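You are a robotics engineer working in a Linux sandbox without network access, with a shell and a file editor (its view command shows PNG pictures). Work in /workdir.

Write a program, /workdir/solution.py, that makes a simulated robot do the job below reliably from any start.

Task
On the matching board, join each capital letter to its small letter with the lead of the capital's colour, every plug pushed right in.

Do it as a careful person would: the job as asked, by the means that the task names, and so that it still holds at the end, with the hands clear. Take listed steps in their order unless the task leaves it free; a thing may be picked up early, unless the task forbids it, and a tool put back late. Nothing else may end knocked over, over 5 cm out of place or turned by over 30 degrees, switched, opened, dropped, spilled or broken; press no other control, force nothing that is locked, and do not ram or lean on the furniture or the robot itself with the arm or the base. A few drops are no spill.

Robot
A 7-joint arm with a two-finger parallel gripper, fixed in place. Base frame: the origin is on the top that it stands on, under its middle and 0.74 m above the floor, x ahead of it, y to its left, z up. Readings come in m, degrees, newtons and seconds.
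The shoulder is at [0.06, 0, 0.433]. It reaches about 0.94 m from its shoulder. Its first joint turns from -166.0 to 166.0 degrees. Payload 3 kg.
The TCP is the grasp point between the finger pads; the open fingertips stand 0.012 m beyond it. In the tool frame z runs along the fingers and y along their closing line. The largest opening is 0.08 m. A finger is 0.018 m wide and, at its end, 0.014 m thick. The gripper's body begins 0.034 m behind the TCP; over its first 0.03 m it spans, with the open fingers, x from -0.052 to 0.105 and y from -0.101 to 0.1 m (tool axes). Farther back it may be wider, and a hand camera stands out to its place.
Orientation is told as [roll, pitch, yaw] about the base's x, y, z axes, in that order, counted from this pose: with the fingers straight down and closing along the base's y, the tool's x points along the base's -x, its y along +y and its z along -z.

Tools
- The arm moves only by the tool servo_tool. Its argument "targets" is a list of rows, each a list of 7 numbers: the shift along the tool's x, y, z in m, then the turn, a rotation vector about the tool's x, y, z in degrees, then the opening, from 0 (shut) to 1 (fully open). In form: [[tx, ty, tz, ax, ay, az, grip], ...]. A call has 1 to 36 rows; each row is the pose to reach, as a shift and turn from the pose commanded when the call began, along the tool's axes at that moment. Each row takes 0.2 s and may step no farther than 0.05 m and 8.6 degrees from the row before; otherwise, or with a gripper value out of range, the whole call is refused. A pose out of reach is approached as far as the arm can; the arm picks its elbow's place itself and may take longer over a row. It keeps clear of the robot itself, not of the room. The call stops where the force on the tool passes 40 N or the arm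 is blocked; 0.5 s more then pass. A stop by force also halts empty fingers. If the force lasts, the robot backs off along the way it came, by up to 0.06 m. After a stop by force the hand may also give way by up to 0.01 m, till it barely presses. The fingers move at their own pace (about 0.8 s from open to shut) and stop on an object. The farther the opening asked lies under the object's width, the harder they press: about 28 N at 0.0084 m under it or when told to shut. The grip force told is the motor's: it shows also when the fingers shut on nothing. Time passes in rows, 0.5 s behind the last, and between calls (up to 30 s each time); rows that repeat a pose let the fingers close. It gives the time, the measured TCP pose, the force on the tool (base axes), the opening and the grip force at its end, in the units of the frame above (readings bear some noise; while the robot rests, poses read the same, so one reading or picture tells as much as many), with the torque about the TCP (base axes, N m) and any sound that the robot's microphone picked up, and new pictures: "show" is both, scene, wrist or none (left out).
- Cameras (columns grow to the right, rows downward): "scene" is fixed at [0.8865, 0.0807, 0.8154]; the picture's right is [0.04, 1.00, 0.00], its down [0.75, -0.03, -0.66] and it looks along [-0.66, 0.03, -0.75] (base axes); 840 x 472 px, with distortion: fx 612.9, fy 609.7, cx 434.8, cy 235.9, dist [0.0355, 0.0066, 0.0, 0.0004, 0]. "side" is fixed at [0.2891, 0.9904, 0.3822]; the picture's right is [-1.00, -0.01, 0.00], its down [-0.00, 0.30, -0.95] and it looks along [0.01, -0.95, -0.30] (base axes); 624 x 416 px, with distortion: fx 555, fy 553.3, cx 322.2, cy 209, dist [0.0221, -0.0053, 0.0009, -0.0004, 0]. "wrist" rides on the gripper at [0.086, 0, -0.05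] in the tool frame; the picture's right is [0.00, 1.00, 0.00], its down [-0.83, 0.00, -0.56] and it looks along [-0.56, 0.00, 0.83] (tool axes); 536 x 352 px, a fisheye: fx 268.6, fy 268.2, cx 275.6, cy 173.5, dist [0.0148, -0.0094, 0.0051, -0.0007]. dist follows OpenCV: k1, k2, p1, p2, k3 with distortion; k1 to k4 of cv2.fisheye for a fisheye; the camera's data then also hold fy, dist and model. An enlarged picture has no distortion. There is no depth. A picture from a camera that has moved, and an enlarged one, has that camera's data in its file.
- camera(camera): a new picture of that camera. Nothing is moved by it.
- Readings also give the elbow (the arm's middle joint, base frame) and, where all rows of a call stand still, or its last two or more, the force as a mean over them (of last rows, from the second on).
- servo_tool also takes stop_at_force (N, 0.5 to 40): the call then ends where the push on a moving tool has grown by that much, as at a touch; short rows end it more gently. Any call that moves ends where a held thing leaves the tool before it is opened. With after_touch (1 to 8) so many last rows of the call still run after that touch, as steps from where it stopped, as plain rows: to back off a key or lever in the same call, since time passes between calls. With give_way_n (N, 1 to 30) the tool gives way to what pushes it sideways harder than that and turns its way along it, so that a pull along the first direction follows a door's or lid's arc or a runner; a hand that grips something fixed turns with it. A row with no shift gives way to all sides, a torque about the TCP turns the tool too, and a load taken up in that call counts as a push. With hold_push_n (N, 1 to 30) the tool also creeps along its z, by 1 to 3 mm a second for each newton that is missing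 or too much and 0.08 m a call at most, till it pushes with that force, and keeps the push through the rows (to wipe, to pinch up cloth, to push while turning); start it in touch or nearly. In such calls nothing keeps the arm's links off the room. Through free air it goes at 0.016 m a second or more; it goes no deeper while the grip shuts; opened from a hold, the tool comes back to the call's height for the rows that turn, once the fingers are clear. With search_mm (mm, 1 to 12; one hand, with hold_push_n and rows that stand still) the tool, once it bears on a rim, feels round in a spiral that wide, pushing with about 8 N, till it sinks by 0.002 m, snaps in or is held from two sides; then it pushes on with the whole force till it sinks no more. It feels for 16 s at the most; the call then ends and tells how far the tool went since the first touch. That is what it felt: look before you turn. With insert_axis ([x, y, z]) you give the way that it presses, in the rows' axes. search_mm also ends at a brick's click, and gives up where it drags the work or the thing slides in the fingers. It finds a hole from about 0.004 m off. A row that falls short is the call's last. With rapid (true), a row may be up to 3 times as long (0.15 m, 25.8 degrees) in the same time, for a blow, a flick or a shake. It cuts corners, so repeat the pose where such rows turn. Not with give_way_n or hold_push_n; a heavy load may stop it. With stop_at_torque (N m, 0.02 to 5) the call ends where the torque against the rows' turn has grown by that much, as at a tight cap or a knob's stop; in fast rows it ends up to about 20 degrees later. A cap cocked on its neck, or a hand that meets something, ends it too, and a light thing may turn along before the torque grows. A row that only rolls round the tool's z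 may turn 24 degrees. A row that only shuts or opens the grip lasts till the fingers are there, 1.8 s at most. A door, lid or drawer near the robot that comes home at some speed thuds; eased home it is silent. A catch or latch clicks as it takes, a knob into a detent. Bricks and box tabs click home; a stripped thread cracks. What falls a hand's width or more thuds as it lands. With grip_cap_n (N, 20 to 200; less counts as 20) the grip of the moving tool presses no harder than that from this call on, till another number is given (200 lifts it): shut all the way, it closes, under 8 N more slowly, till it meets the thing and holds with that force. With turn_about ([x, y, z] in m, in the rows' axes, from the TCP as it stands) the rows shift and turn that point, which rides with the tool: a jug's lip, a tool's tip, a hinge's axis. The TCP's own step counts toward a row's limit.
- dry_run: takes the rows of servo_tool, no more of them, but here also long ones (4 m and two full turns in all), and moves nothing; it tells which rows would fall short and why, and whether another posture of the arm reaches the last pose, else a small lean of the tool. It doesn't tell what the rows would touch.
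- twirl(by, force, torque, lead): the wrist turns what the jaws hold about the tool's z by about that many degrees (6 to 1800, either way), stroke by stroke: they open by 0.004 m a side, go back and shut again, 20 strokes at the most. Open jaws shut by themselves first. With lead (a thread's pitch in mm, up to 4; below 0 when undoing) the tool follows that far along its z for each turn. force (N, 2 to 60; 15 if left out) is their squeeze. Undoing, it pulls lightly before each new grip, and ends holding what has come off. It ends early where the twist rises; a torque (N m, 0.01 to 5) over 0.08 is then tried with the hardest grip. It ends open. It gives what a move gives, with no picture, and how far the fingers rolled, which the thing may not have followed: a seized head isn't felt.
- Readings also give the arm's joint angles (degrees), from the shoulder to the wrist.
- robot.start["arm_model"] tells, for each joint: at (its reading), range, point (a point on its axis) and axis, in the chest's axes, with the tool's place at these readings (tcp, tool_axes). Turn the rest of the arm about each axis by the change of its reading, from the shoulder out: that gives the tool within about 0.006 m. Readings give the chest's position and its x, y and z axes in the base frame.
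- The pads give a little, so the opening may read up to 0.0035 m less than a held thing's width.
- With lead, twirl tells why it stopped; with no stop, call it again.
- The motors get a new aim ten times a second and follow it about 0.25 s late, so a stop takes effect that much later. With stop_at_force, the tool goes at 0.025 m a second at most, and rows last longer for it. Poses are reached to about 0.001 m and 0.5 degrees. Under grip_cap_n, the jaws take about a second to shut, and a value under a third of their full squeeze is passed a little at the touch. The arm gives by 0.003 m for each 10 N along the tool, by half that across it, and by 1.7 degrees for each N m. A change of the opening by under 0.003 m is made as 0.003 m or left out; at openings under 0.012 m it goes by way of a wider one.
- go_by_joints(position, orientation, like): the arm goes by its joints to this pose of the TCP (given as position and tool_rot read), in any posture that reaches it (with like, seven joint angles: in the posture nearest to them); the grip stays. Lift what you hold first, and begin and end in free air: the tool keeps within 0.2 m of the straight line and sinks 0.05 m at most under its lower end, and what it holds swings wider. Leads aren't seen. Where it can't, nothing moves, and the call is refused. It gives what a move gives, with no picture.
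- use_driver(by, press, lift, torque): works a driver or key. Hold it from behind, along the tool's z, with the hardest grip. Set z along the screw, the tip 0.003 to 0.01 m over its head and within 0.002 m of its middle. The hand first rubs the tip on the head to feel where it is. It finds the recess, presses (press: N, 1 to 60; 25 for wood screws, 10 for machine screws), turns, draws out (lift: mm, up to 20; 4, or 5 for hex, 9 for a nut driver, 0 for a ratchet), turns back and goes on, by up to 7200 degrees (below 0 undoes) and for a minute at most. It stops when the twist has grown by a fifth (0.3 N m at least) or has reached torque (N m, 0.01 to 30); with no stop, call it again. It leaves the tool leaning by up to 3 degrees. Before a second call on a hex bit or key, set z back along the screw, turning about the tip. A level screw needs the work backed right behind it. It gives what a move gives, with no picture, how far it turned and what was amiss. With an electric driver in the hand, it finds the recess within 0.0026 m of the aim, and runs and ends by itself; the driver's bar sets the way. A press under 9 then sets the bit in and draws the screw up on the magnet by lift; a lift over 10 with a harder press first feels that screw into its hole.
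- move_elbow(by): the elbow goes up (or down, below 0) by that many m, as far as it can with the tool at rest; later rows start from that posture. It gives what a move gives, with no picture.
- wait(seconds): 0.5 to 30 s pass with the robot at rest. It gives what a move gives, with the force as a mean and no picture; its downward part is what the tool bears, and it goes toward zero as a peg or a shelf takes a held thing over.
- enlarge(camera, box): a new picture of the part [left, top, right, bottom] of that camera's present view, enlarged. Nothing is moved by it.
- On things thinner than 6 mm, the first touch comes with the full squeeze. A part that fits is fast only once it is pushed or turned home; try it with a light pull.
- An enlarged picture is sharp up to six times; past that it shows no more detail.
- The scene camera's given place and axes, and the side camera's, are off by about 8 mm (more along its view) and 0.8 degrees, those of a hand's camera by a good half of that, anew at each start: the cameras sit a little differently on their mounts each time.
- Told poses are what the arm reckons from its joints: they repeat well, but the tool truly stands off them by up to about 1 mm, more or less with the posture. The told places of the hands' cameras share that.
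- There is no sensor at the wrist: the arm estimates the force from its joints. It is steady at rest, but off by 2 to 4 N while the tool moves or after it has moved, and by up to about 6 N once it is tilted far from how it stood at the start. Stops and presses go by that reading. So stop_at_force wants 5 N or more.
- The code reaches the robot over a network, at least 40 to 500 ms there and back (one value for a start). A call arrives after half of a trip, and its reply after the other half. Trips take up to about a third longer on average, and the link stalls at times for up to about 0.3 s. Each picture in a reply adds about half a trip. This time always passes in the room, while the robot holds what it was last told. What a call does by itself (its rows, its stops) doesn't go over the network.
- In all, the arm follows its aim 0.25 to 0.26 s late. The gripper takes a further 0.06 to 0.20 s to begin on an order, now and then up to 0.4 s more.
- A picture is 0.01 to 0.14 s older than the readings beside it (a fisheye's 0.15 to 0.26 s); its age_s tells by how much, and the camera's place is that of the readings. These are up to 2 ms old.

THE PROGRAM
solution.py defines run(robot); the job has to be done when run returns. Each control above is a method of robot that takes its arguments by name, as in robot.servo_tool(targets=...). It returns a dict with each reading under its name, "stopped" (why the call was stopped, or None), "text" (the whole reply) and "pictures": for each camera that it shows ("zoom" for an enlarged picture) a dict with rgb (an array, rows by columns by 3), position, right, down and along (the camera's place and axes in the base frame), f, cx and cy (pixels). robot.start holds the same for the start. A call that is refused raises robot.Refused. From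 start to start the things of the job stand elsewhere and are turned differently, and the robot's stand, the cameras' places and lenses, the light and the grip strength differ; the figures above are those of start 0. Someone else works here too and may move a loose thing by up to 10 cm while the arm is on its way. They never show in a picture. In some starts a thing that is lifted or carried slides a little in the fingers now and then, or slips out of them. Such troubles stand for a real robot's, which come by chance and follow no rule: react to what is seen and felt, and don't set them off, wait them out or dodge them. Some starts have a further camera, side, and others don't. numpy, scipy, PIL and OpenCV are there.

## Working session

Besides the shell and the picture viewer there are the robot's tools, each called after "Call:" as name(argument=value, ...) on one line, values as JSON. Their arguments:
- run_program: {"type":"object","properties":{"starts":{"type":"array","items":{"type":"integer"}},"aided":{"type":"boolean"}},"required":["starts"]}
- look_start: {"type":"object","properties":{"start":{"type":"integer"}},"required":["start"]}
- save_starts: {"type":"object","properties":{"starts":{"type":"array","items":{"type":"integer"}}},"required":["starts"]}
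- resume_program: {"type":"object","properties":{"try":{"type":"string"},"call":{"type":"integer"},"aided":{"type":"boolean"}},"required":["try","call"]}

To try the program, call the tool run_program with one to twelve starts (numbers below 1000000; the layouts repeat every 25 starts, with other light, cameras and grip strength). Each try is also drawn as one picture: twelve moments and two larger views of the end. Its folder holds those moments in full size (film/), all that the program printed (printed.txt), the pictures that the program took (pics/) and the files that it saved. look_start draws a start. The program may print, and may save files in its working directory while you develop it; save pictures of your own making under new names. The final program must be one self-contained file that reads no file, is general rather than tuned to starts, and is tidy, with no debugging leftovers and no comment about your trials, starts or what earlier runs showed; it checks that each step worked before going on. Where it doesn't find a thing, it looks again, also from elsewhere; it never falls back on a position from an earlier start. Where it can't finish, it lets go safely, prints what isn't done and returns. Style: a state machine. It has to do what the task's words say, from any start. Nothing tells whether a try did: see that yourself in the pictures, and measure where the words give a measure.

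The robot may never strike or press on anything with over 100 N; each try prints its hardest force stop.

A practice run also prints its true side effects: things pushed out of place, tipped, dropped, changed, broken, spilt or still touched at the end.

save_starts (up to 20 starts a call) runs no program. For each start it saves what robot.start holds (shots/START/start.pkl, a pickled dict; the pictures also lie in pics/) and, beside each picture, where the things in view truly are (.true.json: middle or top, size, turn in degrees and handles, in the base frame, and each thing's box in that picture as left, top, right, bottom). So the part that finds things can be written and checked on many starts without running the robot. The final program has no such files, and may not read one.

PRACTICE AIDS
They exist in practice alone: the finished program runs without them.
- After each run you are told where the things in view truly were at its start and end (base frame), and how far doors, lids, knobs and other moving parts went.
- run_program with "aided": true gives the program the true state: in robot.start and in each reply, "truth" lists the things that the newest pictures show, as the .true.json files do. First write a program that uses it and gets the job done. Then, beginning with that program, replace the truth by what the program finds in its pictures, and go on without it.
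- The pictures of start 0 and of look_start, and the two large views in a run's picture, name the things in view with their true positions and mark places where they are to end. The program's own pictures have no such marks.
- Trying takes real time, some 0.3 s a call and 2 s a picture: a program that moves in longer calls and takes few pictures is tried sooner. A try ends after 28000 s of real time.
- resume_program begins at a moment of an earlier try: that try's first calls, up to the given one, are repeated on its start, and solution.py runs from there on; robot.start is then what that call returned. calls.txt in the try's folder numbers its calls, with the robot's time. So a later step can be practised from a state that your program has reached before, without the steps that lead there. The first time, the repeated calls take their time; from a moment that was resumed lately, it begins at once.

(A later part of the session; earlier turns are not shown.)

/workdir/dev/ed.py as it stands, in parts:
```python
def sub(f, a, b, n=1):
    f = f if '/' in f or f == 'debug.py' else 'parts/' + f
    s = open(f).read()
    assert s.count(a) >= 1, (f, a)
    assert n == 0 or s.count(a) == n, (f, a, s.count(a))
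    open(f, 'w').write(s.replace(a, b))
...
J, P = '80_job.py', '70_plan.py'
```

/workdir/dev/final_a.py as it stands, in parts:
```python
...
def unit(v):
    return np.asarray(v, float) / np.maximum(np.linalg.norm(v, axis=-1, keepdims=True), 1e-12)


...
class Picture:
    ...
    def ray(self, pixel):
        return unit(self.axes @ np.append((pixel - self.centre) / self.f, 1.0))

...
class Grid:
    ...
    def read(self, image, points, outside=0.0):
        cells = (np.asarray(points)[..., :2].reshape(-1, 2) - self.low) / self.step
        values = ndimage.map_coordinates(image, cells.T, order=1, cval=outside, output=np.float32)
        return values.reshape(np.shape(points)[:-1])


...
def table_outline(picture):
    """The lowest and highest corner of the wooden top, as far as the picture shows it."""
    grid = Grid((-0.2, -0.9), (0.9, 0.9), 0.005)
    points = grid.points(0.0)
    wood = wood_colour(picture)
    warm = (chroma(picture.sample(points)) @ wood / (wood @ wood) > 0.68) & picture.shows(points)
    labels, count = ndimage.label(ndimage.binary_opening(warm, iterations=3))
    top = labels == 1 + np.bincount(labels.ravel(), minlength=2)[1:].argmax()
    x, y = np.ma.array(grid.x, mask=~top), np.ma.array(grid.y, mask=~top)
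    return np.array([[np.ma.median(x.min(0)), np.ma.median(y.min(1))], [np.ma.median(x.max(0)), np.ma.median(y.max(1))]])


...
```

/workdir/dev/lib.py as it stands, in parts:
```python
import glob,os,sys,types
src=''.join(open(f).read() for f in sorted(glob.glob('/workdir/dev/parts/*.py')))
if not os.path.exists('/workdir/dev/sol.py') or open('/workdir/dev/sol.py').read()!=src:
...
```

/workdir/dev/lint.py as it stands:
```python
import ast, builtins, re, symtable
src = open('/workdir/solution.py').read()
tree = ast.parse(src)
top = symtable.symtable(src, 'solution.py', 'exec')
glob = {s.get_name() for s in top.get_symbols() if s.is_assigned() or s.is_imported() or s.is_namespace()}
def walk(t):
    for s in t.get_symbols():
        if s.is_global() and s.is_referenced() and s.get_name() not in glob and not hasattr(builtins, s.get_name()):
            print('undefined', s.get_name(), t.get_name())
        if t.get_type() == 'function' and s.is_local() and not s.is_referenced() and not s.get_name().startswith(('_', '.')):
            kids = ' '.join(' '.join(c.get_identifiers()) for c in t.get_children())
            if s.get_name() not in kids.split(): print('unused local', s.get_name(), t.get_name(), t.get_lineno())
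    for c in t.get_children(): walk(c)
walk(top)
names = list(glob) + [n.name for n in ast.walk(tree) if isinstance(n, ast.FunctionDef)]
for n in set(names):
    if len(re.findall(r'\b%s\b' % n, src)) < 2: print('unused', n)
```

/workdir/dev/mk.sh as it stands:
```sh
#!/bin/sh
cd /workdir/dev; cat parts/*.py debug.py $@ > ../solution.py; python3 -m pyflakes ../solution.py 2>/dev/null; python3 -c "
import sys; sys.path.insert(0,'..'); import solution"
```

```bash
cd /workdir; grep -n "\bray\b" solution.py; sed -n 145,560p solution.py
```

```text
174:    def ray(self, pixel):
EYE = Frame(np.array([0.086, 0.0, -0.05]), Rotation.from_euler('zy', [90.0, -34.22], degrees=True).as_matrix())


# ----------------------------------------------------------------------------- pictures

class Picture:
    """An enlarged (pinhole) picture; mount is the camera's error on the hand."""

    def __init__(self, data, mount):
        self.rgb = np.asarray(data['rgb'], np.float32)
        self.f, self.centre = data['f'], np.array([data['cx'], data['cy']])
        self.told_place = np.array(data['position'], float)
        axes = np.column_stack([data['right'], data['down'], data['along']])
        self.told_axes = Rotation.from_matrix(axes).as_matrix()
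        self.masks = {}
        self.remount(mount)

    def remount(self, mount):
        self.place = self.told_place + self.told_axes @ mount[:3]
        self.axes = self.told_axes @ turned(mount[3:])

    def project(self, points):
        local = (np.asarray(points) - self.place) @ self.axes
        return self.centre + self.f * local[..., :2] / np.maximum(local[..., 2:], 1e-4)

    def shows(self, points, border=2):
        pixels = self.project(points)
        return np.all((pixels > border) & (pixels < np.array(self.rgb.shape[1::-1]) - 1 - border), -1)

    def ray(self, pixel):
        return unit(self.axes @ np.append((pixel - self.centre) / self.f, 1.0))

    def on_level(self, pixels, z):
        """Where the rays through these pixels come down to the height z."""
        rays = np.column_stack([(pixels - self.centre) / self.f, np.ones(len(pixels))]) @ self.axes.T
        return self.place + rays * ((z - self.place[2]) / np.minimum(rays[:, 2], -1e-3))[:, None]

    def pixel_size(self, point):
        return max((point - self.place) @ self.axes[:, 2], 0.02) / self.f

    def sample(self, points, image=None):
        """The picture's values at a 2-D array of points in space."""
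        return pick(self.rgb if image is None else image, self.project(points))


def pick(image, pixels):
    pixels = pixels.astype(np.float32)
    return cv2.remap(image, pixels[..., 0], pixels[..., 1], cv2.INTER_LINEAR, borderMode=cv2.BORDER_REPLICATE)


class Grid:
    """A level raster in the base frame: rows run along x, columns along y."""

    def __init__(self, low, high, step):
        self.low, self.step = np.array(low[:2], float), step
        self.x, self.y = np.meshgrid(np.arange(low[0], high[0], step), np.arange(low[1], high[1], step),
                                     indexing='ij')

    def points(self, z):
        return np.stack([self.x, self.y, np.full_like(self.x, z)], -1)

    def point(self, row, column, z=0.0):
        return np.array([self.x[row, column], self.y[row, column], z])

    def read(self, image, points, outside=0.0):
        cells = (np.asarray(points)[..., :2].reshape(-1, 2) - self.low) / self.step
        values = ndimage.map_coordinates(image, cells.T, order=1, cval=outside, output=np.float32)
        return values.reshape(np.shape(points)[:-1])


def chroma(rgb):
    """Colour without brightness, as two numbers; dark pixels are drawn toward grey."""
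    r, g, b = np.moveaxis(rgb, -1, 0)
    return np.stack([r - g, (r + g - 2 * b) * 0.577], -1) / (r + g + b + 25.0)[..., None]


def shifted(image, cells):
    return cv2.warpAffine(image, np.float32([[1, 0, -cells[1]], [0, 1, -cells[0]]]), image.shape[1::-1])


# ----------------------------------------------------------------------------- the board

class Board(Frame):
    def socket(self, index):
        return self.at(SOCKETS[index])

    def gap(self, points):
        """How far points lie outside the board's outline, seen from above."""
        return box_gap(self.local(points)[..., :2], BOARD_MIDDLE, BOARD_HALF)

    def face(self, picture, middle, half, step):
        """A part of the print, upright and to scale."""
        u, v = np.meshgrid(np.arange(-half[0], half[0] + step / 2, step), np.arange(half[1], -half[1] - step / 2, -step))
        return picture.sample(self.at(np.stack([middle[0] + u, middle[1] + v, 0 * u], -1)))


def spot_board(picture):
    """The board's rough place: a row of four vivid tiles beside a row of white ones."""
    grid = Grid((0.05, -0.8), (0.75, 0.8), 0.004)
    points = grid.points(BOARD_HEIGHT)
    seen = picture.shows(points)
    rgb = picture.sample(points)
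    colour = chroma(rgb)
    light = rgb.sum(-1)
    warm = seen & (colour[..., 1] > 0.12)
    if warm.sum() < 500:
        return None
    wood = np.median(colour[warm], axis=0)
    along = np.clip(colour @ wood / (wood @ wood), 0.0, 1.15)
    vivid = np.clip(np.linalg.norm(colour - along[..., None] * wood, axis=-1) / 0.1, 0, 1) * seen
    white = np.clip(1.6 - 2 * along, 0, 1) * (1 - vivid) * (light > 0.9 * np.median(light[warm])) * seen
    vivid, white = (cv2.GaussianBlur(m.astype(np.float32), (0, 0), 3.0) for m in (vivid, white))
    best = (0.0, None)
    for yaw in range(0, 360, 3):
        u, v = heading(yaw)[:2] / grid.step, heading(yaw + 90)[:2] / grid.step
        tiles = np.array([shifted(vivid, c * u + 0.04 * v) for c in COLUMNS])
        paper = np.array([shifted(white, c * u - 0.04 * v) for c in COLUMNS])
        score = (tiles.min(0) + tiles.mean(0)) * (paper.min(0) + paper.mean(0)) / 4
        row, column = np.unravel_index(score.argmax(), score.shape)
        if score[row, column] > best[0]:
            best = (score[row, column], Board(grid.point(row, column, BOARD_HEIGHT), turned(np.radians(yaw) * UP)))
    return best[1] if best[0] > 0.12 else None


def find_disc(picture, board, index, reach):
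    """The middle of a socket's dark disc, in the board's axes, or None if it isn't plain to see."""
    middle = SOCKETS[index][:2].copy()
    if not picture.shows(board.socket(index)):
        return None
    step = 0.0004
    value = board.face(picture, middle, [reach + 0.012] * 2, step).max(-1)
    radius = np.hypot(*np.meshgrid(*[np.arange(-29, 30) * step] * 2))
    ring = ((radius > 0.0035) & (radius < 0.0072)).astype(np.float32)
    around = ((radius > 0.009) & (radius < 0.0115)).astype(np.float32)
    match = cv2.matchTemplate(np.log(value + 20), around / around.sum() - ring / ring.sum(), cv2.TM_CCORR)
    row, column = np.unravel_index(match.argmax(), match.shape)
    if match[row, column] < 0.2:
        return None
    middle += np.array([column - (match.shape[1] - 1) / 2, (match.shape[0] - 1) / 2 - row]) * step
    angles = np.radians(np.arange(0, 360, 5))
    spokes = np.column_stack([np.cos(angles), np.sin(angles)])
    radii = np.arange(-0.003, 0.00301, 0.0001) + DISC_RADIUS
    for _ in range(2):
        flat = middle + spokes[:, None] * radii[:, None]
        points = board.at(np.concatenate([flat, 0 * flat[..., :1]], -1))
        profile = picture.sample(points).max(-1)
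        dark, light = np.median(profile[:, :12], axis=1), np.median(profile[:, -12:], axis=1)
        share = np.clip((profile - dark[:, None]) / np.maximum(light - dark, 1)[:, None], 0, 1)
        edge = radii[-1] + 0.00005 - share.sum(1) * 0.0001
        usable = (light > 1.3 * dark + 5) & (dark < 1.3 * np.percentile(dark, 30) + 10) & picture.shows(points).all(1)
        terms = np.column_stack([spokes, np.ones(len(spokes))])
        good = usable
        for limit in (0.0012, 0.0006, 0.0004, 0.0003):
            if good.sum() < 0.55 * len(spokes):
                return None
            circle = np.linalg.lstsq(terms[good], edge[good], rcond=None)[0]
            good = usable & (np.abs(terms @ circle - edge) < limit)
        middle += circle[:2]
    return np.append(middle, 0.0) if abs(circle[2] - DISC_RADIUS) < 0.001 else None


def sight_sockets(picture, board, indices, reach):
    """(picture, socket, pixel) for each of these sockets that the picture shows."""
    found = [(i, find_disc(picture, board, i, reach)) for i in indices]
    return [(picture, i, picture.project(board.at(disc))) for i, disc in found if disc is not None]


def sighting_errors(sightings, board):
    """How far, in mm across the view, the sockets are seen from where this board has them."""
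    return np.array([(picture.project(board.socket(i)) - pixel) * picture.pixel_size(board.socket(i)) * 1000
                     for picture, i, pixel in sightings])


def fit_board(sightings, board, slack=0.01):
    """The board's pose that fits the sightings best; it may move by about slack."""
    def errors(change):
        moved = board.nudged(change)
        tipped = moved.axes[:2, 2] / 0.01
        lifted = (moved.place[2] - BOARD_HEIGHT) / 0.002
        return np.concatenate([sighting_errors(sightings, moved).ravel() / 0.1, tipped, [lifted],
                               change[:2] / slack, [change[5] * 0.1 / slack]])

    return board.nudged(least_squares(errors, np.zeros(6), loss='soft_l1', f_scale=2.0, x_scale=0.001).x)


def calibrate(sightings, board):
    """The hand camera's error on its mount, and the board's pose, from views on all sides."""
    pictures = {picture for picture, _, _ in sightings}

    def errors(x):
        for picture in pictures:
            picture.remount(x[6:])
        moved = board.nudged(x[:6])
        return np.concatenate([sighting_errors(sightings, moved).ravel() / 0.3, x[6:9] / 0.006, x[9:] / 0.012,
                               [(moved.place[2] - BOARD_HEIGHT) / 0.002]])

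    x = least_squares(errors, np.zeros(12), loss='soft_l1', f_scale=2.0, x_scale=0.001).x
    errors(x)
    return x[6:], board.nudged(x[:6])


# ----------------------------------------------------------------------------- letters and colours

def glyph(ink):
    """A letter's largest blot, cut to its outline and scaled to a square, as a unit vector."""
    count, labels, stats, _ = cv2.connectedComponentsWithStats(ink.astype(np.uint8))
    if count < 2:
        return np.zeros(24 * 24)
    biggest = 1 + stats[1:, cv2.CC_STAT_AREA].argmax()
    left, top, width, height = stats[biggest, :4]
    blot = (labels[top:top + height, left:left + width] == biggest).astype(np.float32)
    scaled = cv2.GaussianBlur(cv2.resize(blot, (24, 24), interpolation=cv2.INTER_AREA), (0, 0), 1.2).ravel()
    return unit(scaled - scaled.mean())


def model_glyph(letter):
    canvas = np.zeros((160, 160), np.uint8)
    cv2.putText(canvas, letter, (30, 120), cv2.FONT_HERSHEY_SIMPLEX, 4, 1, 15)
    return glyph(canvas)


def read_row(pictures, board, sockets, letters):
    """The socket, among those of one row, that each of the letters is printed beside."""
    likeness = np.zeros((len(letters), len(sockets)))
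    for picture in pictures:
        for k, index in enumerate(sockets):
            middle = SOCKETS[index][:2] + [0.0, np.sign(SOCKETS[index][1]) * 0.028]
            patch = board.face(picture, middle, [0.019, 0.0185], 0.0005)
            border = np.concatenate([patch[:, :3], patch[:, -3:]], 1).reshape(-1, 3)
            contrast = np.linalg.norm(patch - np.median(border, axis=0), axis=-1)
            seen = glyph(contrast > 0.5 * np.percentile(contrast, 95))
            likeness[:, k] += [seen @ model_glyph(letter) for letter in letters]
    return [sockets[k] for k in linear_sum_assignment(-likeness)[1]]


class Palette:
    """The capitals' colours, by which the leads are told from each other and from the table."""

    def __init__(self, pictures, board, capitals):
        patches = [[board.face(picture, SOCKETS[index][:2] + [side, 0.0], [0.004, 0.006], 0.001)
                    for picture in pictures for side in (-0.018, 0.018)] for index in capitals]
        self.colours = np.median(chroma(np.array(patches)).reshape(len(capitals), -1, 2), axis=1)
        self.wood = np.median([wood_colour(picture) for picture in pictures], axis=0)

    def share(self, rgb, lead):
        """From 0 to 1: how much each pixel has this lead's colour rather than any other."""
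        own = self.colours[lead]
        others = np.vstack([np.delete(self.colours, lead, 0), self.wood, [0.0, 0.0], [0.0, 0.0]])
        toward = (own - others) / ((own - others) ** 2).sum(1, keepdims=True)
        glare = np.clip((rgb.sum(-1) - rgb.max(-1) - rgb.min(-1) - 225.0) / 30.0, 0.0, 1.0)     # bleaches a colour
        progress = ((1.0 + 0.6 * glare[..., None]) * chroma(rgb) @ toward.T - (others * toward).sum(1)).min(-1)
        return np.clip(2.0 * progress - 0.4, 0.0, 1.0).astype(np.float32)

    def tiles_fit(self, picture, board, capitals):
        """Whether the picture shows the capitals' tiles where this board has them."""
        shares = []
        for lead, index in enumerate(capitals):
            corners = board.at([[SOCKETS[index][0] + u, v, 0.0] for u in (-0.021, 0.021) for v in (0.016, 0.066)])
            shares += list(self.share(picture.sample(corners[None])[0], lead)[picture.shows(corners)])
        return len(shares) >= 3 and np.mean(np.array(shares) > 0.4) > 0.65

    def fit_tiles(self, picture, board, capitals):
        """The board, moved a little to where the capitals' tiles take in the most of their colours."""
        step, score = 0.001, 0.0
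        moves = lattice(*[np.arange(-0.025, 0.0251, step)] * 2, np.radians(np.arange(-10.0, 10.1, 0.5)))
        span = np.arange(-0.09, 0.0901, step)
        for lead, index in enumerate(capitals):
            middle = np.array([SOCKETS[index][0], TILE_V, 0.0])
            points = board.at(middle + lattice(span, span, 0.0)).reshape(len(span), len(span), 3)
            share = np.where(picture.shows(points), self.share(picture.sample(points), lead), np.float32(0.4))
            filled = cv2.blur(share, tuple(2 * np.round(TILE_HALF / step).astype(int) + 1))
            cells = np.round((moves[:, :2] + np.outer(moves[:, 2], np.cross(UP, middle)[:2]) - span[0]) / step).astype(int)
            score = score + filled[cells[:, 1], cells[:, 0]]
        best = moves[score > score.max() - 0.01].mean(0)
        return board.nudged(np.append(board.axes @ level(best), best[2] * UP))

    def mask(self, picture, lead):
        if lead not in picture.masks:
            picture.masks[lead] = self.share(cv2.GaussianBlur(picture.rgb, (0, 0), 0.7), lead)
        return picture.masks[lead]


def wood_colour(picture):
    colour = chroma(picture.rgb[::4, ::4]).reshape(-1, 2)
    warm = (colour[:, 1] > 0.09) & (colour[:, 1] < 0.27) & (colour[:, 0] > 0.0)
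    return np.median(colour[warm], axis=0) if warm.sum() > 100 else np.array([0.07, 0.14])

# ----------------------------------------------------------------------------- plugs

@dataclass
class Plug:
    lead: int
    middle: np.ndarray      # of the barrel
    axis: np.ndarray        # toward the pin

    def at(self, back):
        """The point on the axis that lies this far behind the shoulder."""
        return self.middle + np.multiply.outer(BARREL / 2 - np.asarray(back), self.axis)

    @property
    def tip(self):
        return self.at(-PIN)

    @property
    def dip(self):
        return np.degrees(np.arcsin(-self.axis[2]))

    def nudged(self, change):
        return Plug(self.lead, self.middle + change[:3], unit(self.axis + np.cross(change[3:6], self.axis)))

    def seen_from(self, pose):
        return Plug(self.lead, pose.local(self.middle), self.axis @ pose.axes)

    def carried_by(self, pose):
        return Plug(self.lead, pose.at(self.middle), pose.axes @ self.axis)


def stencil():
    """Rows of (back, across, weight): where a plug shows its colour, and where it doesn't."""
    along = np.linspace(0.002, BARREL - 0.002, 7)
    groups = [(along, (-0.0038, 0.0, 0.0038), 0.75), (along, (-0.0085, 0.0085), -0.45),
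              ((-0.0035, -0.007), (-0.003, 0.0, 0.003), -0.4),
              (BARREL + np.array([0.003, 0.007, 0.012]), (-0.001, 0.001), 0.25),
              (BARREL + np.array([0.005, 0.009]), (-0.006, 0.006), -0.2)]
    return np.array([(back, across, weight / len(backs) / len(acrosses))
                     for backs, acrosses, weight in groups for back in backs for across in acrosses])


STENCIL = stencil()


def likeness(picture, mask, middles, axes):
    """From 0 to 1: how much the mask looks like a plug at each of these poses."""
    across = np.cross(axes, middles - picture.place)
    across /= np.linalg.norm(across, axis=1, keepdims=True)
    points = (middles[:, None] + axes[:, None] * (BARREL / 2 - STENCIL[:, :1]) + across[:, None] * STENCIL[:, 1:2])
    values = np.concatenate([picture.sample(points[k:k + 20000], mask) for k in range(0, len(points), 20000)])
    return values @ STENCIL[:, 2] * picture.shows(middles)


def spot_plugs(picture, mask, lead, board, tile):
    """The plugs that one picture shows, taken to lie flat on the table or the board, best first."""
    size = picture.place[2] / picture.f
    core = cv2.blur(mask, (max(int(0.007 / size), 1),) * 2)
    stride = max(int(0.0015 / size), 1)
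    pixels = np.argwhere(core[::stride, ::stride] > 0.45)[:, ::-1] * stride
    raised = picture.on_level(pixels, BOARD_HEIGHT + PLUG_RADIUS)
    seeds = np.where(board.gap(raised)[:, None] < 0, raised, picture.on_level(pixels, PLUG_RADIUS))
    off_tile = np.abs(board.local(picture.on_level(pixels, BOARD_HEIGHT))[:, :2] - tile) > TILE_HALF
    seeds = seeds[off_tile.any(1) & (np.abs(board.gap(seeds)) > 0.002)]
    if not len(seeds):
        return []
    turns = np.array([heading(angle) for angle in range(0, 360, 12)])
    middles, axes = np.repeat(seeds, len(turns), 0), np.tile(turns, (len(seeds), 1))
    scores = likeness(picture, mask, middles, axes)
    found = []
    while len(found) < 4 and scores.max() > 0.4:
        best = scores.argmax()
        found.append(Plug(lead, middles[best], axes[best]))
        scores[segment_gap(middles, *found[-1].at([-0.005, BARREL + RELIEF])) < 0.0075] = 0.0
    return found


def outline(plug, picture, swell=0.0):
    """Points on the plug's outline as the picture has it, and the way out of the plug at each."""
    across = unit(np.cross(plug.axis, plug.middle - picture.place))
    near = np.cross(plug.axis, across)
    reach = (picture.place - plug.middle) @ near
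    backs = np.concatenate([np.linspace(0.0015, BARREL - 0.0015, 14), BARREL + np.array([0.003, 0.005, 0.007])])
    radii = np.where(backs < BARREL, PLUG_RADIUS, 0.004 - 0.125 * (backs - BARREL)) + swell
    points, normals = [], []
    for side in (-1, 1):
        lean = np.clip(radii[:, None] / reach, -0.9, 0.9)
        points.append(plug.at(backs) + radii[:, None] * (side * across * np.sqrt(1 - lean ** 2) + near * lean))
        normals.append(np.tile(side * across, (len(backs), 1)))
    shares = np.array([-0.8, -0.65, -0.5, 0.5, 0.65, 0.8])[:, None]
    behind = np.sign((plug.at(0.0) - picture.place) @ plug.axis)
    points.append(plug.at(-swell) + 0.0054 * (shares * across + behind * np.sqrt(1 - shares ** 2) * near))
    normals.append(np.tile(plug.axis, (len(shares), 1)))
    return np.concatenate(points), np.concatenate(normals)


def edges_near(picture, mask, points, normals, reach):
    """Where the mask ends, nearest to each point along its normal: pixels, their normals, and which were found."""
    steps = np.linspace(-reach, reach, 41)
    probes = points[:, None] + normals[:, None] * steps[:, None]
    profile = picture.sample(probes, mask) - 0.5
    falls = (profile[:, :-1] > 0) & (profile[:, 1:] <= 0)
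    k = np.where(falls, np.abs(steps[:-1]), np.inf).argmin(1)
    rows = np.arange(len(points))
    part = profile[rows, k] / np.maximum(profile[rows, k] - profile[rows, k + 1], 1e-6)
    pixels = picture.project(points + normals * (steps[k] + part * (steps[1] - steps[0]))[:, None])
    out = picture.project(points + 0.001 * normals) - picture.project(points)
    return pixels, out / np.linalg.norm(out, axis=1, keepdims=True), falls.any(1) & picture.shows(points)


def fit_plug(plug, views, reaches=(0.004, 0.002, 0.001), doubt=lambda plug: []):
    """The pose whose outline fits the (picture, mask) views best, and the share of the outline that is met.

    doubt(plug) gives further errors, in standard deviations, for what the views leave open.
    """
    start, x = plug, np.zeros(7)
    for reach in reaches:
        edges = [edges_near(picture, mask, *outline(start.nudged(x), picture, x[6]), reach) for picture, mask in views]

        def misses(x):
            moved = start.nudged(x)
            return np.concatenate([((picture.project(outline(moved, picture, x[6])[0]) - pixels) * out).sum(1)
                                   * np.where(found, picture.pixel_size(start.middle), 0.0)
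                                   for (picture, _), (pixels, out, found) in zip(views, edges)])

        def errors(x):
            scaled = misses(x) / (0.15 * reach)
            return np.concatenate([scaled / (1 + (scaled / 2) ** 2) ** 0.35, x[:3] / 0.02, x[3:6] / 0.5,
                                   [x[6] / 0.0002], doubt(start.nudged(x))])
```

```bash
cd /workdir/dev; cat > e_tidy.py <<'EOF'
from ed import *
sub('20_picture.py' if not J.startswith('parts') else 'parts/20_picture.py', '''    def ray(self, pixel):
        return unit(self.axes @ np.append((pixel - self.centre) / self.f, 1.0))

''', '')
sub(P, "labels, count = ndimage.label(ndimage.binary_opening", "labels, _ = ndimage.label(ndimage.binary_opening")
EOF
cat ed.py; python3 e_tidy.py; grep -n "\.ray(" *.py | head -5; python3 - <<'EOF'
import glob,re
src=''.join(open(f).read() for f in sorted(glob.glob('parts/*.py')))
src=re.sub(r'\n+(# -{20,})', r'\n\n\n\1', src)
open('../solution.py','w').write(src)
EOF
cd ..; python3 -c "import solution"; python3 dev/lint.py | grep -v local; grep -n -B3 "^# -----" solution.py | head -60; md5sum solution.py; cp solution.py dev/final_a.py
cat > dev/final.sh <<'EOF'
#!/bin/sh
cd /workdir/dev; python3 - <<'PY'
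import glob,re
src=''.join(open(f).read() for f in sorted(glob.glob('parts/*.py')))
src=re.sub(r'\n+(# -{20,})', r'\n\n\n\1', src)
open('../solution.py','w').write(src)
PY
cd ..; python3 -c "import solution"; python3 dev/lint.py | grep -v local; md5sum solution.py
EOF
chmod +x dev/final.sh
```

```text
def sub(f, a, b, n=1):
    f = f if '/' in f or f == 'debug.py' else 'parts/' + f
    s = open(f).read()
    assert s.count(a) >= 1, (f, a)
    assert n == 0 or s.count(a) == n, (f, a, s.count(a))
    open(f, 'w').write(s.replace(a, b))
def between(f, a, b, new):
    f = 'parts/' + f
    s = open(f).read(); i = s.index(a); j = s.index(b, i) if b else len(s)
    open(f, 'w').write(s[:i] + new + s[j:])
J, P = '80_job.py', '70_plan.py'
t6.py:5:    r=p.ray(np.array(px,float)); return p.place+r*(z-p.place[2])/r[2]
69-MOST_TRIES = 10             # at one plug
70-
71-
72:# ----------------------------------------------------------------------------- geometry
--
145-EYE = Frame(np.array([0.086, 0.0, -0.05]), Rotation.from_euler('zy', [90.0, -34.22], degrees=True).as_matrix())
146-
147-
148:# ----------------------------------------------------------------------------- pictures
--
219-    return cv2.warpAffine(image, np.float32([[1, 0, -cells[1]], [0, 1, -cells[0]]]), image.shape[1::-1])
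220-
221-
222:# ----------------------------------------------------------------------------- the board
--
340-    return x[6:], board.nudged(x[:6])
341-
342-
343:# ----------------------------------------------------------------------------- letters and colours
--
427-    return np.median(colour[warm], axis=0) if warm.sum() > 100 else np.array([0.07, 0.14])
428-
429-
430:# ----------------------------------------------------------------------------- plugs
--
694-    return picture.sample(points, mask).mean() < 0.3 and find_disc(picture, board, index, 0.004) is not None
695-
696-
697:# ----------------------------------------------------------------------------- postures
--
800-        return min(links, tool.at(BODY)[:, 0].min() - WALL)
801-
802-
803:# ----------------------------------------------------------------------------- the arm
--
1037-        return picture
1038-
1039-
1040:# ----------------------------------------------------------------------------- room for the hand
--
1169-        return found
1170-
1171-
1172:# ----------------------------------------------------------------------------- planning
--
1459-    return None
1460-
1461-
1462:# ----------------------------------------------------------------------------- the job
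a6504c48a5736876d1d8eb9ec350a0bd  solution.py
```

Call:
run_program(starts=[200,201,202,203,204,205,206,207,208,209,210,211])

```text
start 200: the program ran to its end; ended at 1119 s after 553 calls; force stops 0; side effects: none; picture: runs/040_start200/film.png
truly, at the start (base frame, m): pink lead middle [0.193, -0.039, 0.004]; pink plug middle [0.275, -0.122, 0.006], turned 33.0 degrees; pink plug middle [0.24, -0.144, 0.007], turned 30.0 degrees; yellow lead middle [0.33, -0.099, 0.004]; yellow plug middle [0.372, -0.208, 0.006], turned 9.0 degrees; yellow plug middle [0.331, -0.214, 0.007], turned 7.0 degrees; green lead middle [0.514, -0.084, 0.004]; green plug middle [0.496, -0.199, 0.006], turned -21.0 degrees; green plug middle [0.457, -0.184, 0.007], turned -23.0 degrees; blue lead middle [0.51, 0.348, 0.004]; blue plug middle [0.404, 0.396, 0.006], turned -126.0 degrees; blue plug middle [0.428, 0.429, 0.007], turned -128.0 degrees; matching board middle [0.332, 0.162, 0.02], turned 98.0 degrees
truly, at the end (base frame, m): pink lead middle [0.282, 0.106, 0.082]; pink plug middle [0.362, 0.133, 0.052], turned -88.0 degrees; pink plug middle [0.324, 0.061, 0.052], turned 175.0 degrees; yellow lead middle [0.278, 0.204, 0.099]; yellow plug middle [0.315, 0.126, 0.052], turned 138.0 degrees; yellow plug middle [0.343, 0.263, 0.052], turned 112.0 degrees; green lead middle [0.277, 0.132, 0.096]; green plug middle [0.372, 0.068, 0.052], turned -177.0 degrees; green plug middle [0.305, 0.191, 0.052], turned 133.0 degrees; blue lead middle [0.317, 0.288, 0.101]; blue plug middle [0.353, 0.198, 0.052], turned -146.0 degrees; blue plug middle [0.295, 0.256, 0.052], turned 131.0 degrees; matching board middle [0.332, 0.162, 0.02], turned 98.0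 degrees

start 201: the program ran to its end; ended at 1026 s after 553 calls; force stops 0; side effects: none; picture: runs/040_start201/film.png
truly, at the start (base frame, m): pink lead middle [0.218, -0.094, 0.004]; pink plug middle [0.296, -0.181, 0.006], turned 31.0 degrees; pink plug middle [0.26, -0.202, 0.007], turned 28.0 degrees; yellow lead middle [0.361, -0.153, 0.004]; yellow plug middle [0.366, -0.269, 0.006], turned -9.0 degrees; yellow plug middle [0.325, -0.262, 0.007], turned -12.0 degrees; green lead middle [0.469, -0.13, 0.004]; green plug middle [0.478, -0.246, 0.006], turned -7.0 degrees; green plug middle [0.437, -0.241, 0.007], turned -9.0 degrees; blue lead middle [0.526, 0.396, 0.003]; blue plug middle [0.423, 0.343, 0.006], turned -73.0 degrees; blue plug middle [0.412, 0.382, 0.006], turned -75.0 degrees; matching board middle [0.288, 0.193, 0.02], turned 89.0 degrees
truly, at the end (base frame, m): pink lead middle [0.27, 0.094, 0.076]; pink plug middle [0.263, 0.095, 0.052], turned 139.0 degrees; pink plug middle [0.313, 0.16, 0.052], turned -57.0 degrees; yellow lead middle [0.276, 0.268, 0.083]; yellow plug middle [0.265, 0.161, 0.052], turned 135.0 degrees; yellow plug middle [0.316, 0.292, 0.052], turned -49.0 degrees; green lead middle [0.228, 0.136, 0.093]; green plug middle [0.312, 0.094, 0.052], turned -101.0 degrees; green plug middle [0.267, 0.227, 0.052], turned 131.0 degrees; blue lead middle [0.232, 0.281, 0.082]; blue plug middle [0.268, 0.293, 0.052], turned 128.0 degrees; blue plug middle [0.315, 0.226, 0.052], turned 106.0 degrees; matching board middle [0.288, 0.193, 0.02], turned 89.0 degrees

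start 202: the program ran to its end; ended at 1452 s after 776 calls; force stops 0; side effects: none; picture: runs/040_start202/film.png
truly, at the start (base frame, m): pink lead middle [0.297, 0.024, 0.004]; pink plug middle [0.273, -0.09, 0.01], turned -44.0 degrees; pink plug middle [0.258, -0.081, 0.006], turned 8.0 degrees; yellow lead middle [0.263, -0.136, 0.003]; yellow plug middle [0.31, -0.243, 0.006], turned 8.0 degrees; yellow plug middle [0.27, -0.251, 0.006], turned 12.0 degrees; green lead middle [0.443, -0.108, 0.004]; green plug middle [0.445, -0.224, 0.006], turned -10.0 degrees; green plug middle [0.405, -0.217, 0.007], turned -13.0 degrees; blue lead middle [0.482, 0.413, 0.004]; blue plug middle [0.382, 0.355, 0.006], turned -72.0 degrees; blue plug middle [0.369, 0.394, 0.007], turned -74.0 degrees
truly, at the end (base frame, m): pink lead middle [0.312, 0.095, 0.068]; pink plug middle [0.262, 0.052, 0.052], turned 96.0 degrees; pink plug middle [0.316, 0.112, 0.052], turned 103.0 degrees; yellow lead middle [0.324, 0.16, 0.077]; yellow plug middle [0.269, 0.117, 0.052], turned 175.0 degrees; yellow plug middle [0.33, 0.244, 0.052], turned 152.0 degrees; green lead middle [0.248, 0.135, 0.125]; green plug middle [0.276, 0.183, 0.052], turned 129.0 degrees; green plug middle [0.309, 0.047, 0.052], turned -24.0 degrees; blue lead middle [0.341, 0.265, 0.095]; blue plug middle [0.283, 0.249, 0.052], turned 125.0 degrees; blue plug middle [0.323, 0.178, 0.052], turned -52.0 degrees; matching board middle [0.294, 0.148, 0.02], turned 84.0 degrees

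start 203: the program ran to its end; ended at 1271 s after 654 calls; force stops 0; side effects: none; picture: runs/040_start203/film.png
truly, at the start (base frame, m): pink lead middle [0.172, 0.017, 0.003]; pink plug middle [0.219, -0.088, 0.006], turned 14.0 degrees; pink plug middle [0.181, -0.101, 0.006], turned 14.0 degrees; yellow lead middle [0.253, -0.098, 0.007]; yellow plug middle [0.317, -0.194, 0.006], turned 23.0 degrees; yellow plug middle [0.28, -0.21, 0.006], turned 23.0 degrees; green lead middle [0.348, -0.088, 0.004]; green plug middle [0.428, -0.172, 0.006], turned 32.0 degrees; green plug middle [0.393, -0.194, 0.007], turned 30.0 degrees; blue lead middle [0.347, 0.44, 0.004]; blue plug middle [0.236, 0.472, 0.006], turned -118.0 degrees; blue plug middle [0.255, 0.509, 0.007], turned -120.0 degrees
truly, at the end (base frame, m): pink lead middle [0.24, 0.232, 0.093]; pink plug middle [0.226, 0.147, 0.052], turned 105.0 degrees; pink plug middle [0.299, 0.184, 0.052], turned -43.0 degrees; yellow lead middle [0.314, 0.307, 0.077]; yellow plug middle [0.256, 0.206, 0.052], turned 115.0 degrees; yellow plug middle [0.359, 0.302, 0.052], turned 171.0 degrees; green lead middle [0.223, 0.229, 0.098]; green plug middle [0.286, 0.265, 0.052], turned 108.0 degrees; green plug middle [0.269, 0.126, 0.052], turned 82.0 degrees; blue lead middle [0.339, 0.344, 0.097]; blue plug middle [0.329, 0.244, 0.052], turned -139.0 degrees; blue plug middle [0.316, 0.324, 0.052], turned 101.0 degrees; matching board middle [0.291, 0.226, 0.02], turned 63.0 degrees

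start 204: the program ran to its end; ended at 1107 s after 612 calls; force stops 1, the hardest at 40 N; side effects: none; picture: runs/040_start204/film.png
truly, at the start (base frame, m): pink lead middle [0.184, 0.002, 0.004]; pink plug middle [0.258, -0.097, 0.006], turned 30.0 degrees; pink plug middle [0.198, -0.11, 0.007], turned 16.0 degrees; yellow lead middle [0.255, -0.066, 0.004]; yellow plug middle [0.269, -0.182, 0.006], turned -2.0 degrees; yellow plug middle [0.229, -0.18, 0.006], turned 1.0 degrees; green lead middle [0.437, -0.057, 0.004]; green plug middle [0.431, -0.174, 0.006], turned -14.0 degrees; green plug middle [0.391, -0.163, 0.007], turned -17.0 degrees; blue lead middle [0.452, 0.412, 0.004]; blue plug middle [0.336, 0.407, 0.006], turned -98.0 degrees; blue plug middle [0.342, 0.448, 0.007], turned -102.0 degrees; matching board middle [0.294, 0.223, 0.02], turned 90.0 degrees
truly, at the end (base frame, m): pink lead middle [0.28, 0.107, 0.071]; pink plug middle [0.32, 0.19, 0.052], turned -30.0 degrees; pink plug middle [0.272, 0.124, 0.052], turned 127.0 degrees; yellow lead middle [0.291, 0.238, 0.08]; yellow plug middle [0.272, 0.19, 0.052], turned 174.0 degrees; yellow plug middle [0.319, 0.323, 0.052], turned -54.0 degrees; green lead middle [0.239, 0.165, 0.079]; green plug middle [0.32, 0.125, 0.052], turned -101.0 degrees; green plug middle [0.272, 0.256, 0.052], turned 131.0 degrees; blue lead middle [0.29, 0.35, 0.096]; blue plug middle [0.32, 0.256, 0.052], turned -118.0 degrees; blue plug middle [0.271, 0.322, 0.052], turned 134.0 degrees; matching board middle [0.294, 0.223, 0.02], turned 90.0 degrees

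start 205: the program ran to its end; ended at 1639 s after 871 calls; force stops 1, the hardest at 40 N; side effects: none; picture: runs/040_start205/film.png
truly, at the start (base frame, m): pink lead middle [0.25, -0.042, 0.004]; pink plug middle [0.203, -0.148, 0.006], turned -36.0 degrees; pink plug middle [0.17, -0.125, 0.006], turned -36.0 degrees; yellow lead middle [0.246, -0.051, 0.006]; yellow plug middle [0.286, -0.159, 0.006], turned 10.0 degrees; yellow plug middle [0.246, -0.166, 0.006], turned 10.0 degrees; green lead middle [0.466, -0.068, 0.004]; green plug middle [0.454, -0.184, 0.006], turned -17.0 degrees; green plug middle [0.415, -0.171, 0.007], turned -20.0 degrees; blue lead middle [0.327, 0.375, 0.003]; blue plug middle [0.216, 0.413, 0.006], turned -121.0 degrees; blue plug middle [0.238, 0.449, 0.007], turned -123.0 degrees; matching board middle [0.243, 0.209, 0.021], turned 104.0 degrees
truly, at the end (base frame, m): pink lead middle [0.363, 0.145, 0.074]; pink plug middle [0.324, 0.208, 0.052], turned 27.0 degrees; pink plug middle [0.325, 0.126, 0.052], turned -156.0 degrees; yellow lead middle [0.29, 0.213, 0.074]; yellow plug middle [0.245, 0.314, 0.052], turned -16.0 degrees; yellow plug middle [0.285, 0.179, 0.052], turned -12.0 degrees; green lead middle [0.261, 0.186, 0.129]; green plug middle [0.246, 0.232, 0.052], turned 175.0 degrees; green plug middle [0.364, 0.155, 0.052], turned 4.0 degrees; blue lead middle [0.237, 0.214, 0.101]; blue plug middle [0.285, 0.261, 0.052], turned -159.0 degrees; blue plug middle [0.207, 0.285, 0.052], turned 176.0 degrees; matching board middle [0.283, 0.219, 0.02], turned 127.0 degrees

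start 206: the program ran to its end; ended at 1215 s after 567 calls; force stops 0; side effects: none; picture: runs/040_start206/film.png
truly, at the start (base frame, m): pink lead middle [0.126, -0.359, 0.004]; pink plug middle [0.213, -0.436, 0.006], turned 37.0 degrees; pink plug middle [0.18, -0.461, 0.007], turned 34.0 degrees; yellow lead middle [0.435, -0.378, 0.008]; yellow plug middle [0.462, -0.492, 0.006], turned 5.0 degrees; yellow plug middle [0.419, -0.492, 0.006], turned -1.0 degrees; green lead middle [0.431, -0.474, 0.004]; green plug middle [0.403, -0.588, 0.006], turned -24.0 degrees; green plug middle [0.367, -0.571, 0.006], turned -24.0 degrees; blue lead middle [0.326, 0.011, 0.004]; blue plug middle [0.21, 0.001, 0.006], turned -97.0 degrees; blue plug middle [0.215, 0.042, 0.007], turned -99.0 degrees; matching board middle [0.296, -0.204, 0.02], turned 92.0 degrees
truly, at the end (base frame, m): pink lead middle [0.252, -0.232, 0.088]; pink plug middle [0.336, -0.24, 0.052], turned -88.0 degrees; pink plug middle [0.282, -0.301, 0.052], turned 128.0 degrees; yellow lead middle [0.27, -0.147, 0.089]; yellow plug middle [0.347, -0.108, 0.052], turned -66.0 degrees; yellow plug middle [0.288, -0.236, 0.052], turned -85.0 degrees; green lead middle [0.258, -0.21, 0.081]; green plug middle [0.33, -0.306, 0.052], turned -164.0 degrees; green plug middle [0.293, -0.17, 0.052], turned 162.0 degrees; blue lead middle [0.256, -0.139, 0.112]; blue plug middle [0.341, -0.174, 0.052], turned -176.0 degrees; blue plug middle [0.299, -0.104, 0.052], turned 127.0 degrees; matching board middle [0.312, -0.205, 0.02], turned 85.0 degrees

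start 207: the program ran to its end; ended at 1531 s after 798 calls; force stops 0; side effects: none; picture: runs/040_start207/film.png
truly, at the start (base frame, m): pink lead middle [0.183, -0.016, 0.004]; pink plug middle [0.211, -0.129, 0.006], turned 2.0 degrees; pink plug middle [0.17, -0.131, 0.007], turned 0.0 degrees; yellow lead middle [0.27, -0.101, 0.004]; yellow plug middle [0.292, -0.216, 0.006], turned -1.0 degrees; yellow plug middle [0.251, -0.215, 0.007], turned -3.0 degrees; green lead middle [0.339, -0.039, 0.004]; green plug middle [0.411, -0.131, 0.006], turned 26.0 degrees; green plug middle [0.374, -0.149, 0.007], turned 24.0 degrees; blue lead middle [0.353, 0.524, 0.004]; blue plug middle [0.251, 0.469, 0.006], turned -73.0 degrees; blue plug middle [0.239, 0.508, 0.007], turned -76.0 degrees; matching board middle [0.246, 0.241, 0.02], turned 81.0 degrees
truly, at the end (base frame, m): pink lead middle [0.256, 0.14, 0.076]; pink plug middle [0.295, 0.217, 0.052], turned -62.0 degrees; pink plug middle [0.227, 0.171, 0.052], turned 90.0 degrees; yellow lead middle [0.331, 0.28, 0.074]; yellow plug middle [0.25, 0.233, 0.052], turned 104.0 degrees; yellow plug middle [0.34, 0.341, 0.052], turned 179.0 degrees; green lead middle [0.212, 0.244, 0.079]; green plug middle [0.272, 0.295, 0.052], turned 122.0 degrees; green plug middle [0.272, 0.155, 0.052], turned 83.0 degrees; blue lead middle [0.24, 0.315, 0.078]; blue plug middle [0.317, 0.279, 0.052], turned -104.0 degrees; blue plug middle [0.295, 0.357, 0.052], turned 119.0 degrees; matching board middle [0.282, 0.257, 0.02], turned 70.0 degrees

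start 208: the program ran to its end; ended at 1430 s after 680 calls; force stops 0; side effects: none; picture: runs/040_start208/film.png
truly, at the start (base frame, m): pink lead middle [0.236, -0.435, 0.004]; pink plug middle [0.289, -0.539, 0.006], turned 16.0 degrees; pink plug middle [0.249, -0.55, 0.007], turned 13.0 degrees; yellow lead middle [0.348, -0.433, 0.004]; yellow plug middle [0.378, -0.546, 0.006], turned 3.0 degrees; yellow plug middle [0.337, -0.548, 0.007], turned 1.0 degrees; green lead middle [0.445, -0.327, 0.009]; green plug middle [0.51, -0.422, 0.006], turned 25.0 degrees; green plug middle [0.474, -0.439, 0.006], turned 25.0 degrees; blue lead middle [0.45, 0.082, 0.004]; blue plug middle [0.335, 0.065, 0.006], turned -93.0 degrees; blue plug middle [0.338, 0.106, 0.007], turned -96.0 degrees; matching board middle [0.287, -0.155, 0.02], turned 101.0 degrees
truly, at the end (base frame, m): pink lead middle [0.276, -0.204, 0.099]; pink plug middle [0.324, -0.258, 0.052], turned 72.0 degrees; pink plug middle [0.347, -0.18, 0.052], turned 16.0 degrees; yellow lead middle [0.247, -0.121, 0.081]; yellow plug middle [0.301, -0.196, 0.052], turned 152.0 degrees; yellow plug middle [0.302, -0.056, 0.052], turned 158.0 degrees; green lead middle [0.298, -0.233, 0.093]; green plug middle [0.37, -0.242, 0.052], turned 24.0 degrees; green plug middle [0.279, -0.135, 0.052], turned 124.0 degrees; blue lead middle [0.237, -0.135, 0.106]; blue plug middle [0.324, -0.118, 0.052], turned -96.0 degrees; blue plug middle [0.256, -0.072, 0.052], turned 145.0 degrees; matching board middle [0.311, -0.158, 0.02], turned 110.0 degrees

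start 209: the program ran to its end; ended at 933 s after 514 calls; force stops 0; side effects: none; picture: runs/040_start209/film.png
truly, at the start (base frame, m): pink lead middle [0.219, -0.515, 0.004]; pink plug middle [0.255, -0.626, 0.006], turned 6.0 degrees; pink plug middle [0.213, -0.63, 0.007], turned 3.0 degrees; yellow lead middle [0.299, -0.532, 0.004]; yellow plug middle [0.353, -0.635, 0.006], turned 16.0 degrees; yellow plug middle [0.313, -0.646, 0.007], turned 13.0 degrees; green lead middle [0.444, -0.543, 0.004]; green plug middle [0.471, -0.656, 0.006], turned 2.0 degrees; green plug middle [0.43, -0.657, 0.007], turned 0.0 degrees; blue lead middle [0.356, 0.091, 0.004]; blue plug middle [0.265, 0.018, 0.006], turned -62.0 degrees; blue plug middle [0.246, 0.055, 0.007], turned -65.0 degrees; matching board middle [0.284, -0.25, 0.02], turned 80.0 degrees
truly, at the end (base frame, m): pink lead middle [0.301, -0.282, 0.08]; pink plug middle [0.303, -0.287, 0.052], turned -126.0 degrees; pink plug middle [0.244, -0.344, 0.052], turned 111.0 degrees; yellow lead middle [0.302, -0.185, 0.081]; yellow plug middle [0.327, -0.157, 0.052], turned -110.0 degrees; yellow plug middle [0.256, -0.279, 0.052], turned 108.0 degrees; green lead middle [0.213, -0.284, 0.098]; green plug middle [0.268, -0.214, 0.052], turned 127.0 degrees; green plug middle [0.292, -0.352, 0.052], turned 92.0 degrees; blue lead middle [0.232, -0.193, 0.115]; blue plug middle [0.315, -0.222, 0.052], turned -129.0 degrees; blue plug middle [0.279, -0.149, 0.052], turned 117.0 degrees; matching board middle [0.284, -0.25, 0.02], turned 80.0 degrees

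start 210: the program ran to its end; ended at 1321 s after 667 calls; force stops 0; side effects: none; picture: runs/040_start210/film.png
truly, at the start (base frame, m): pink lead middle [0.219, -0.341, 0.003]; pink plug middle [0.211, -0.457, 0.006], turned -15.0 degrees; pink plug middle [0.172, -0.448, 0.006], turned -15.0 degrees; yellow lead middle [0.321, -0.509, 0.004]; yellow plug middle [0.275, -0.615, 0.006], turned -38.0 degrees; yellow plug middle [0.241, -0.592, 0.006], turned -35.0 degrees; green lead middle [0.38, -0.433, 0.004]; green plug middle [0.445, -0.53, 0.006], turned 22.0 degrees; green plug middle [0.408, -0.546, 0.006], turned 23.0 degrees; blue lead middle [0.387, -0.027, 0.004]; blue plug middle [0.276, 0.01, 0.006], turned -120.0 degrees; blue plug middle [0.297, 0.046, 0.007], turned -123.0 degrees; matching board middle [0.292, -0.212, 0.021], turned 86.0 degrees
truly, at the end (base frame, m): pink lead middle [0.238, -0.244, 0.093]; pink plug middle [0.266, -0.311, 0.052], turned -112.0 degrees; pink plug middle [0.318, -0.248, 0.052], turned 150.0 degrees; yellow lead middle [0.318, -0.147, 0.08]; yellow plug middle [0.326, -0.117, 0.052], turned -49.0 degrees; yellow plug middle [0.27, -0.245, 0.052], turned 169.0 degrees; green lead middle [0.3, -0.198, 0.087]; green plug middle [0.274, -0.18, 0.052], turned -164.0 degrees; green plug middle [0.314, -0.314, 0.052], turned -11.0 degrees; blue lead middle [0.235, -0.155, 0.115]; blue plug middle [0.322, -0.183, 0.052], turned -121.0 degrees; blue plug middle [0.278, -0.114, 0.052], turned 115.0 degrees; matching board middle [0.294, -0.214, 0.02], turned 87.0 degrees

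start 211: the program ran to its end; ended at 1272 s after 660 calls; force stops 1, the hardest at 40 N; side effects: none; picture: runs/040_start211/film.png
truly, at the start (base frame, m): pink lead middle [0.156, -0.092, 0.004]; pink plug middle [0.213, -0.194, 0.006], turned 17.0 degrees; pink plug middle [0.173, -0.206, 0.007], turned 15.0 degrees; yellow lead middle [0.302, -0.088, 0.003]; yellow plug middle [0.318, -0.203, 0.006], turned -4.0 degrees; yellow plug middle [0.277, -0.2, 0.007], turned -6.0 degrees; green lead middle [0.367, -0.085, 0.005]; green plug middle [0.418, -0.189, 0.006], turned 14.0 degrees; green plug middle [0.379, -0.199, 0.006], turned 14.0 degrees; blue lead middle [0.357, 0.439, 0.004]; blue plug middle [0.241, 0.427, 0.006], turned -96.0 degrees; blue plug middle [0.245, 0.468, 0.007], turned -98.0 degrees; matching board middle [0.23, 0.221, 0.02], turned 75.0 degrees
truly, at the end (base frame, m): pink lead middle [0.224, 0.12, 0.068]; pink plug middle [0.281, 0.183, 0.052], turned -81.0 degrees; pink plug middle [0.206, 0.15, 0.052], turned 89.0 degrees; yellow lead middle [0.262, 0.288, 0.084]; yellow plug middle [0.239, 0.207, 0.052], turned 91.0 degrees; yellow plug middle [0.347, 0.297, 0.052], turned 144.0 degrees; green lead middle [0.21, 0.238, 0.087]; green plug middle [0.273, 0.264, 0.052], turned 105.0 degrees; green plug middle [0.248, 0.126, 0.052], turned 75.0 degrees; blue lead middle [0.333, 0.337, 0.094]; blue plug middle [0.314, 0.24, 0.052], turned -148.0 degrees; blue plug middle [0.306, 0.321, 0.052], turned 105.0 degrees; matching board middle [0.275, 0.224, 0.02], turned 60.0 degrees
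```

```bash
cd /workdir; md5sum solution.py dev/final_a.py; for d in runs/040_*; do echo "$d: $(cat $d/printed.txt | head -5)"; done; ls runs/040_start200; cat dev/ends.py; for d in runs/040_*; do echo $d $(grep -o -i -E "thud|pop|crack|slip|left the tool" $d/calls.txt | sort | uniq -c); done; head -5 runs/040_start200/calls.txt | cut -c1-300
```

```text
a6504c48a5736876d1d8eb9ec350a0bd  solution.py
a6504c48a5736876d1d8eb9ec350a0bd  dev/final_a.py
runs/040_start200: 
runs/040_start201: 
runs/040_start202: 
runs/040_start203: 
runs/040_start204: 
runs/040_start205: 
runs/040_start206: 
runs/040_start207: 
runs/040_start208: 
runs/040_start209: 
runs/040_start210: 
runs/040_start211: 
calls.txt
film
film.png
pics
printed.txt
solution.py
import sys,cv2,numpy as np,glob
ims=[cv2.imread('/workdir/runs/%s/film.png'%r)[-400:] for r in sys.argv[1:]]
cv2.imwrite('/workdir/v/a.jpg',np.vstack(ims),[1,88])
runs/040_start200
runs/040_start201
runs/040_start202
runs/040_start203
runs/040_start204
runs/040_start205
runs/040_start206
runs/040_start207
runs/040_start208
runs/040_start209
runs/040_start210
runs/040_start211
1 1.0 s move_elbow
2 3.5 s servo_tool
3 4.6 s move_elbow
4 5.9 s servo_tool
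5 6.1 s enlarge
```

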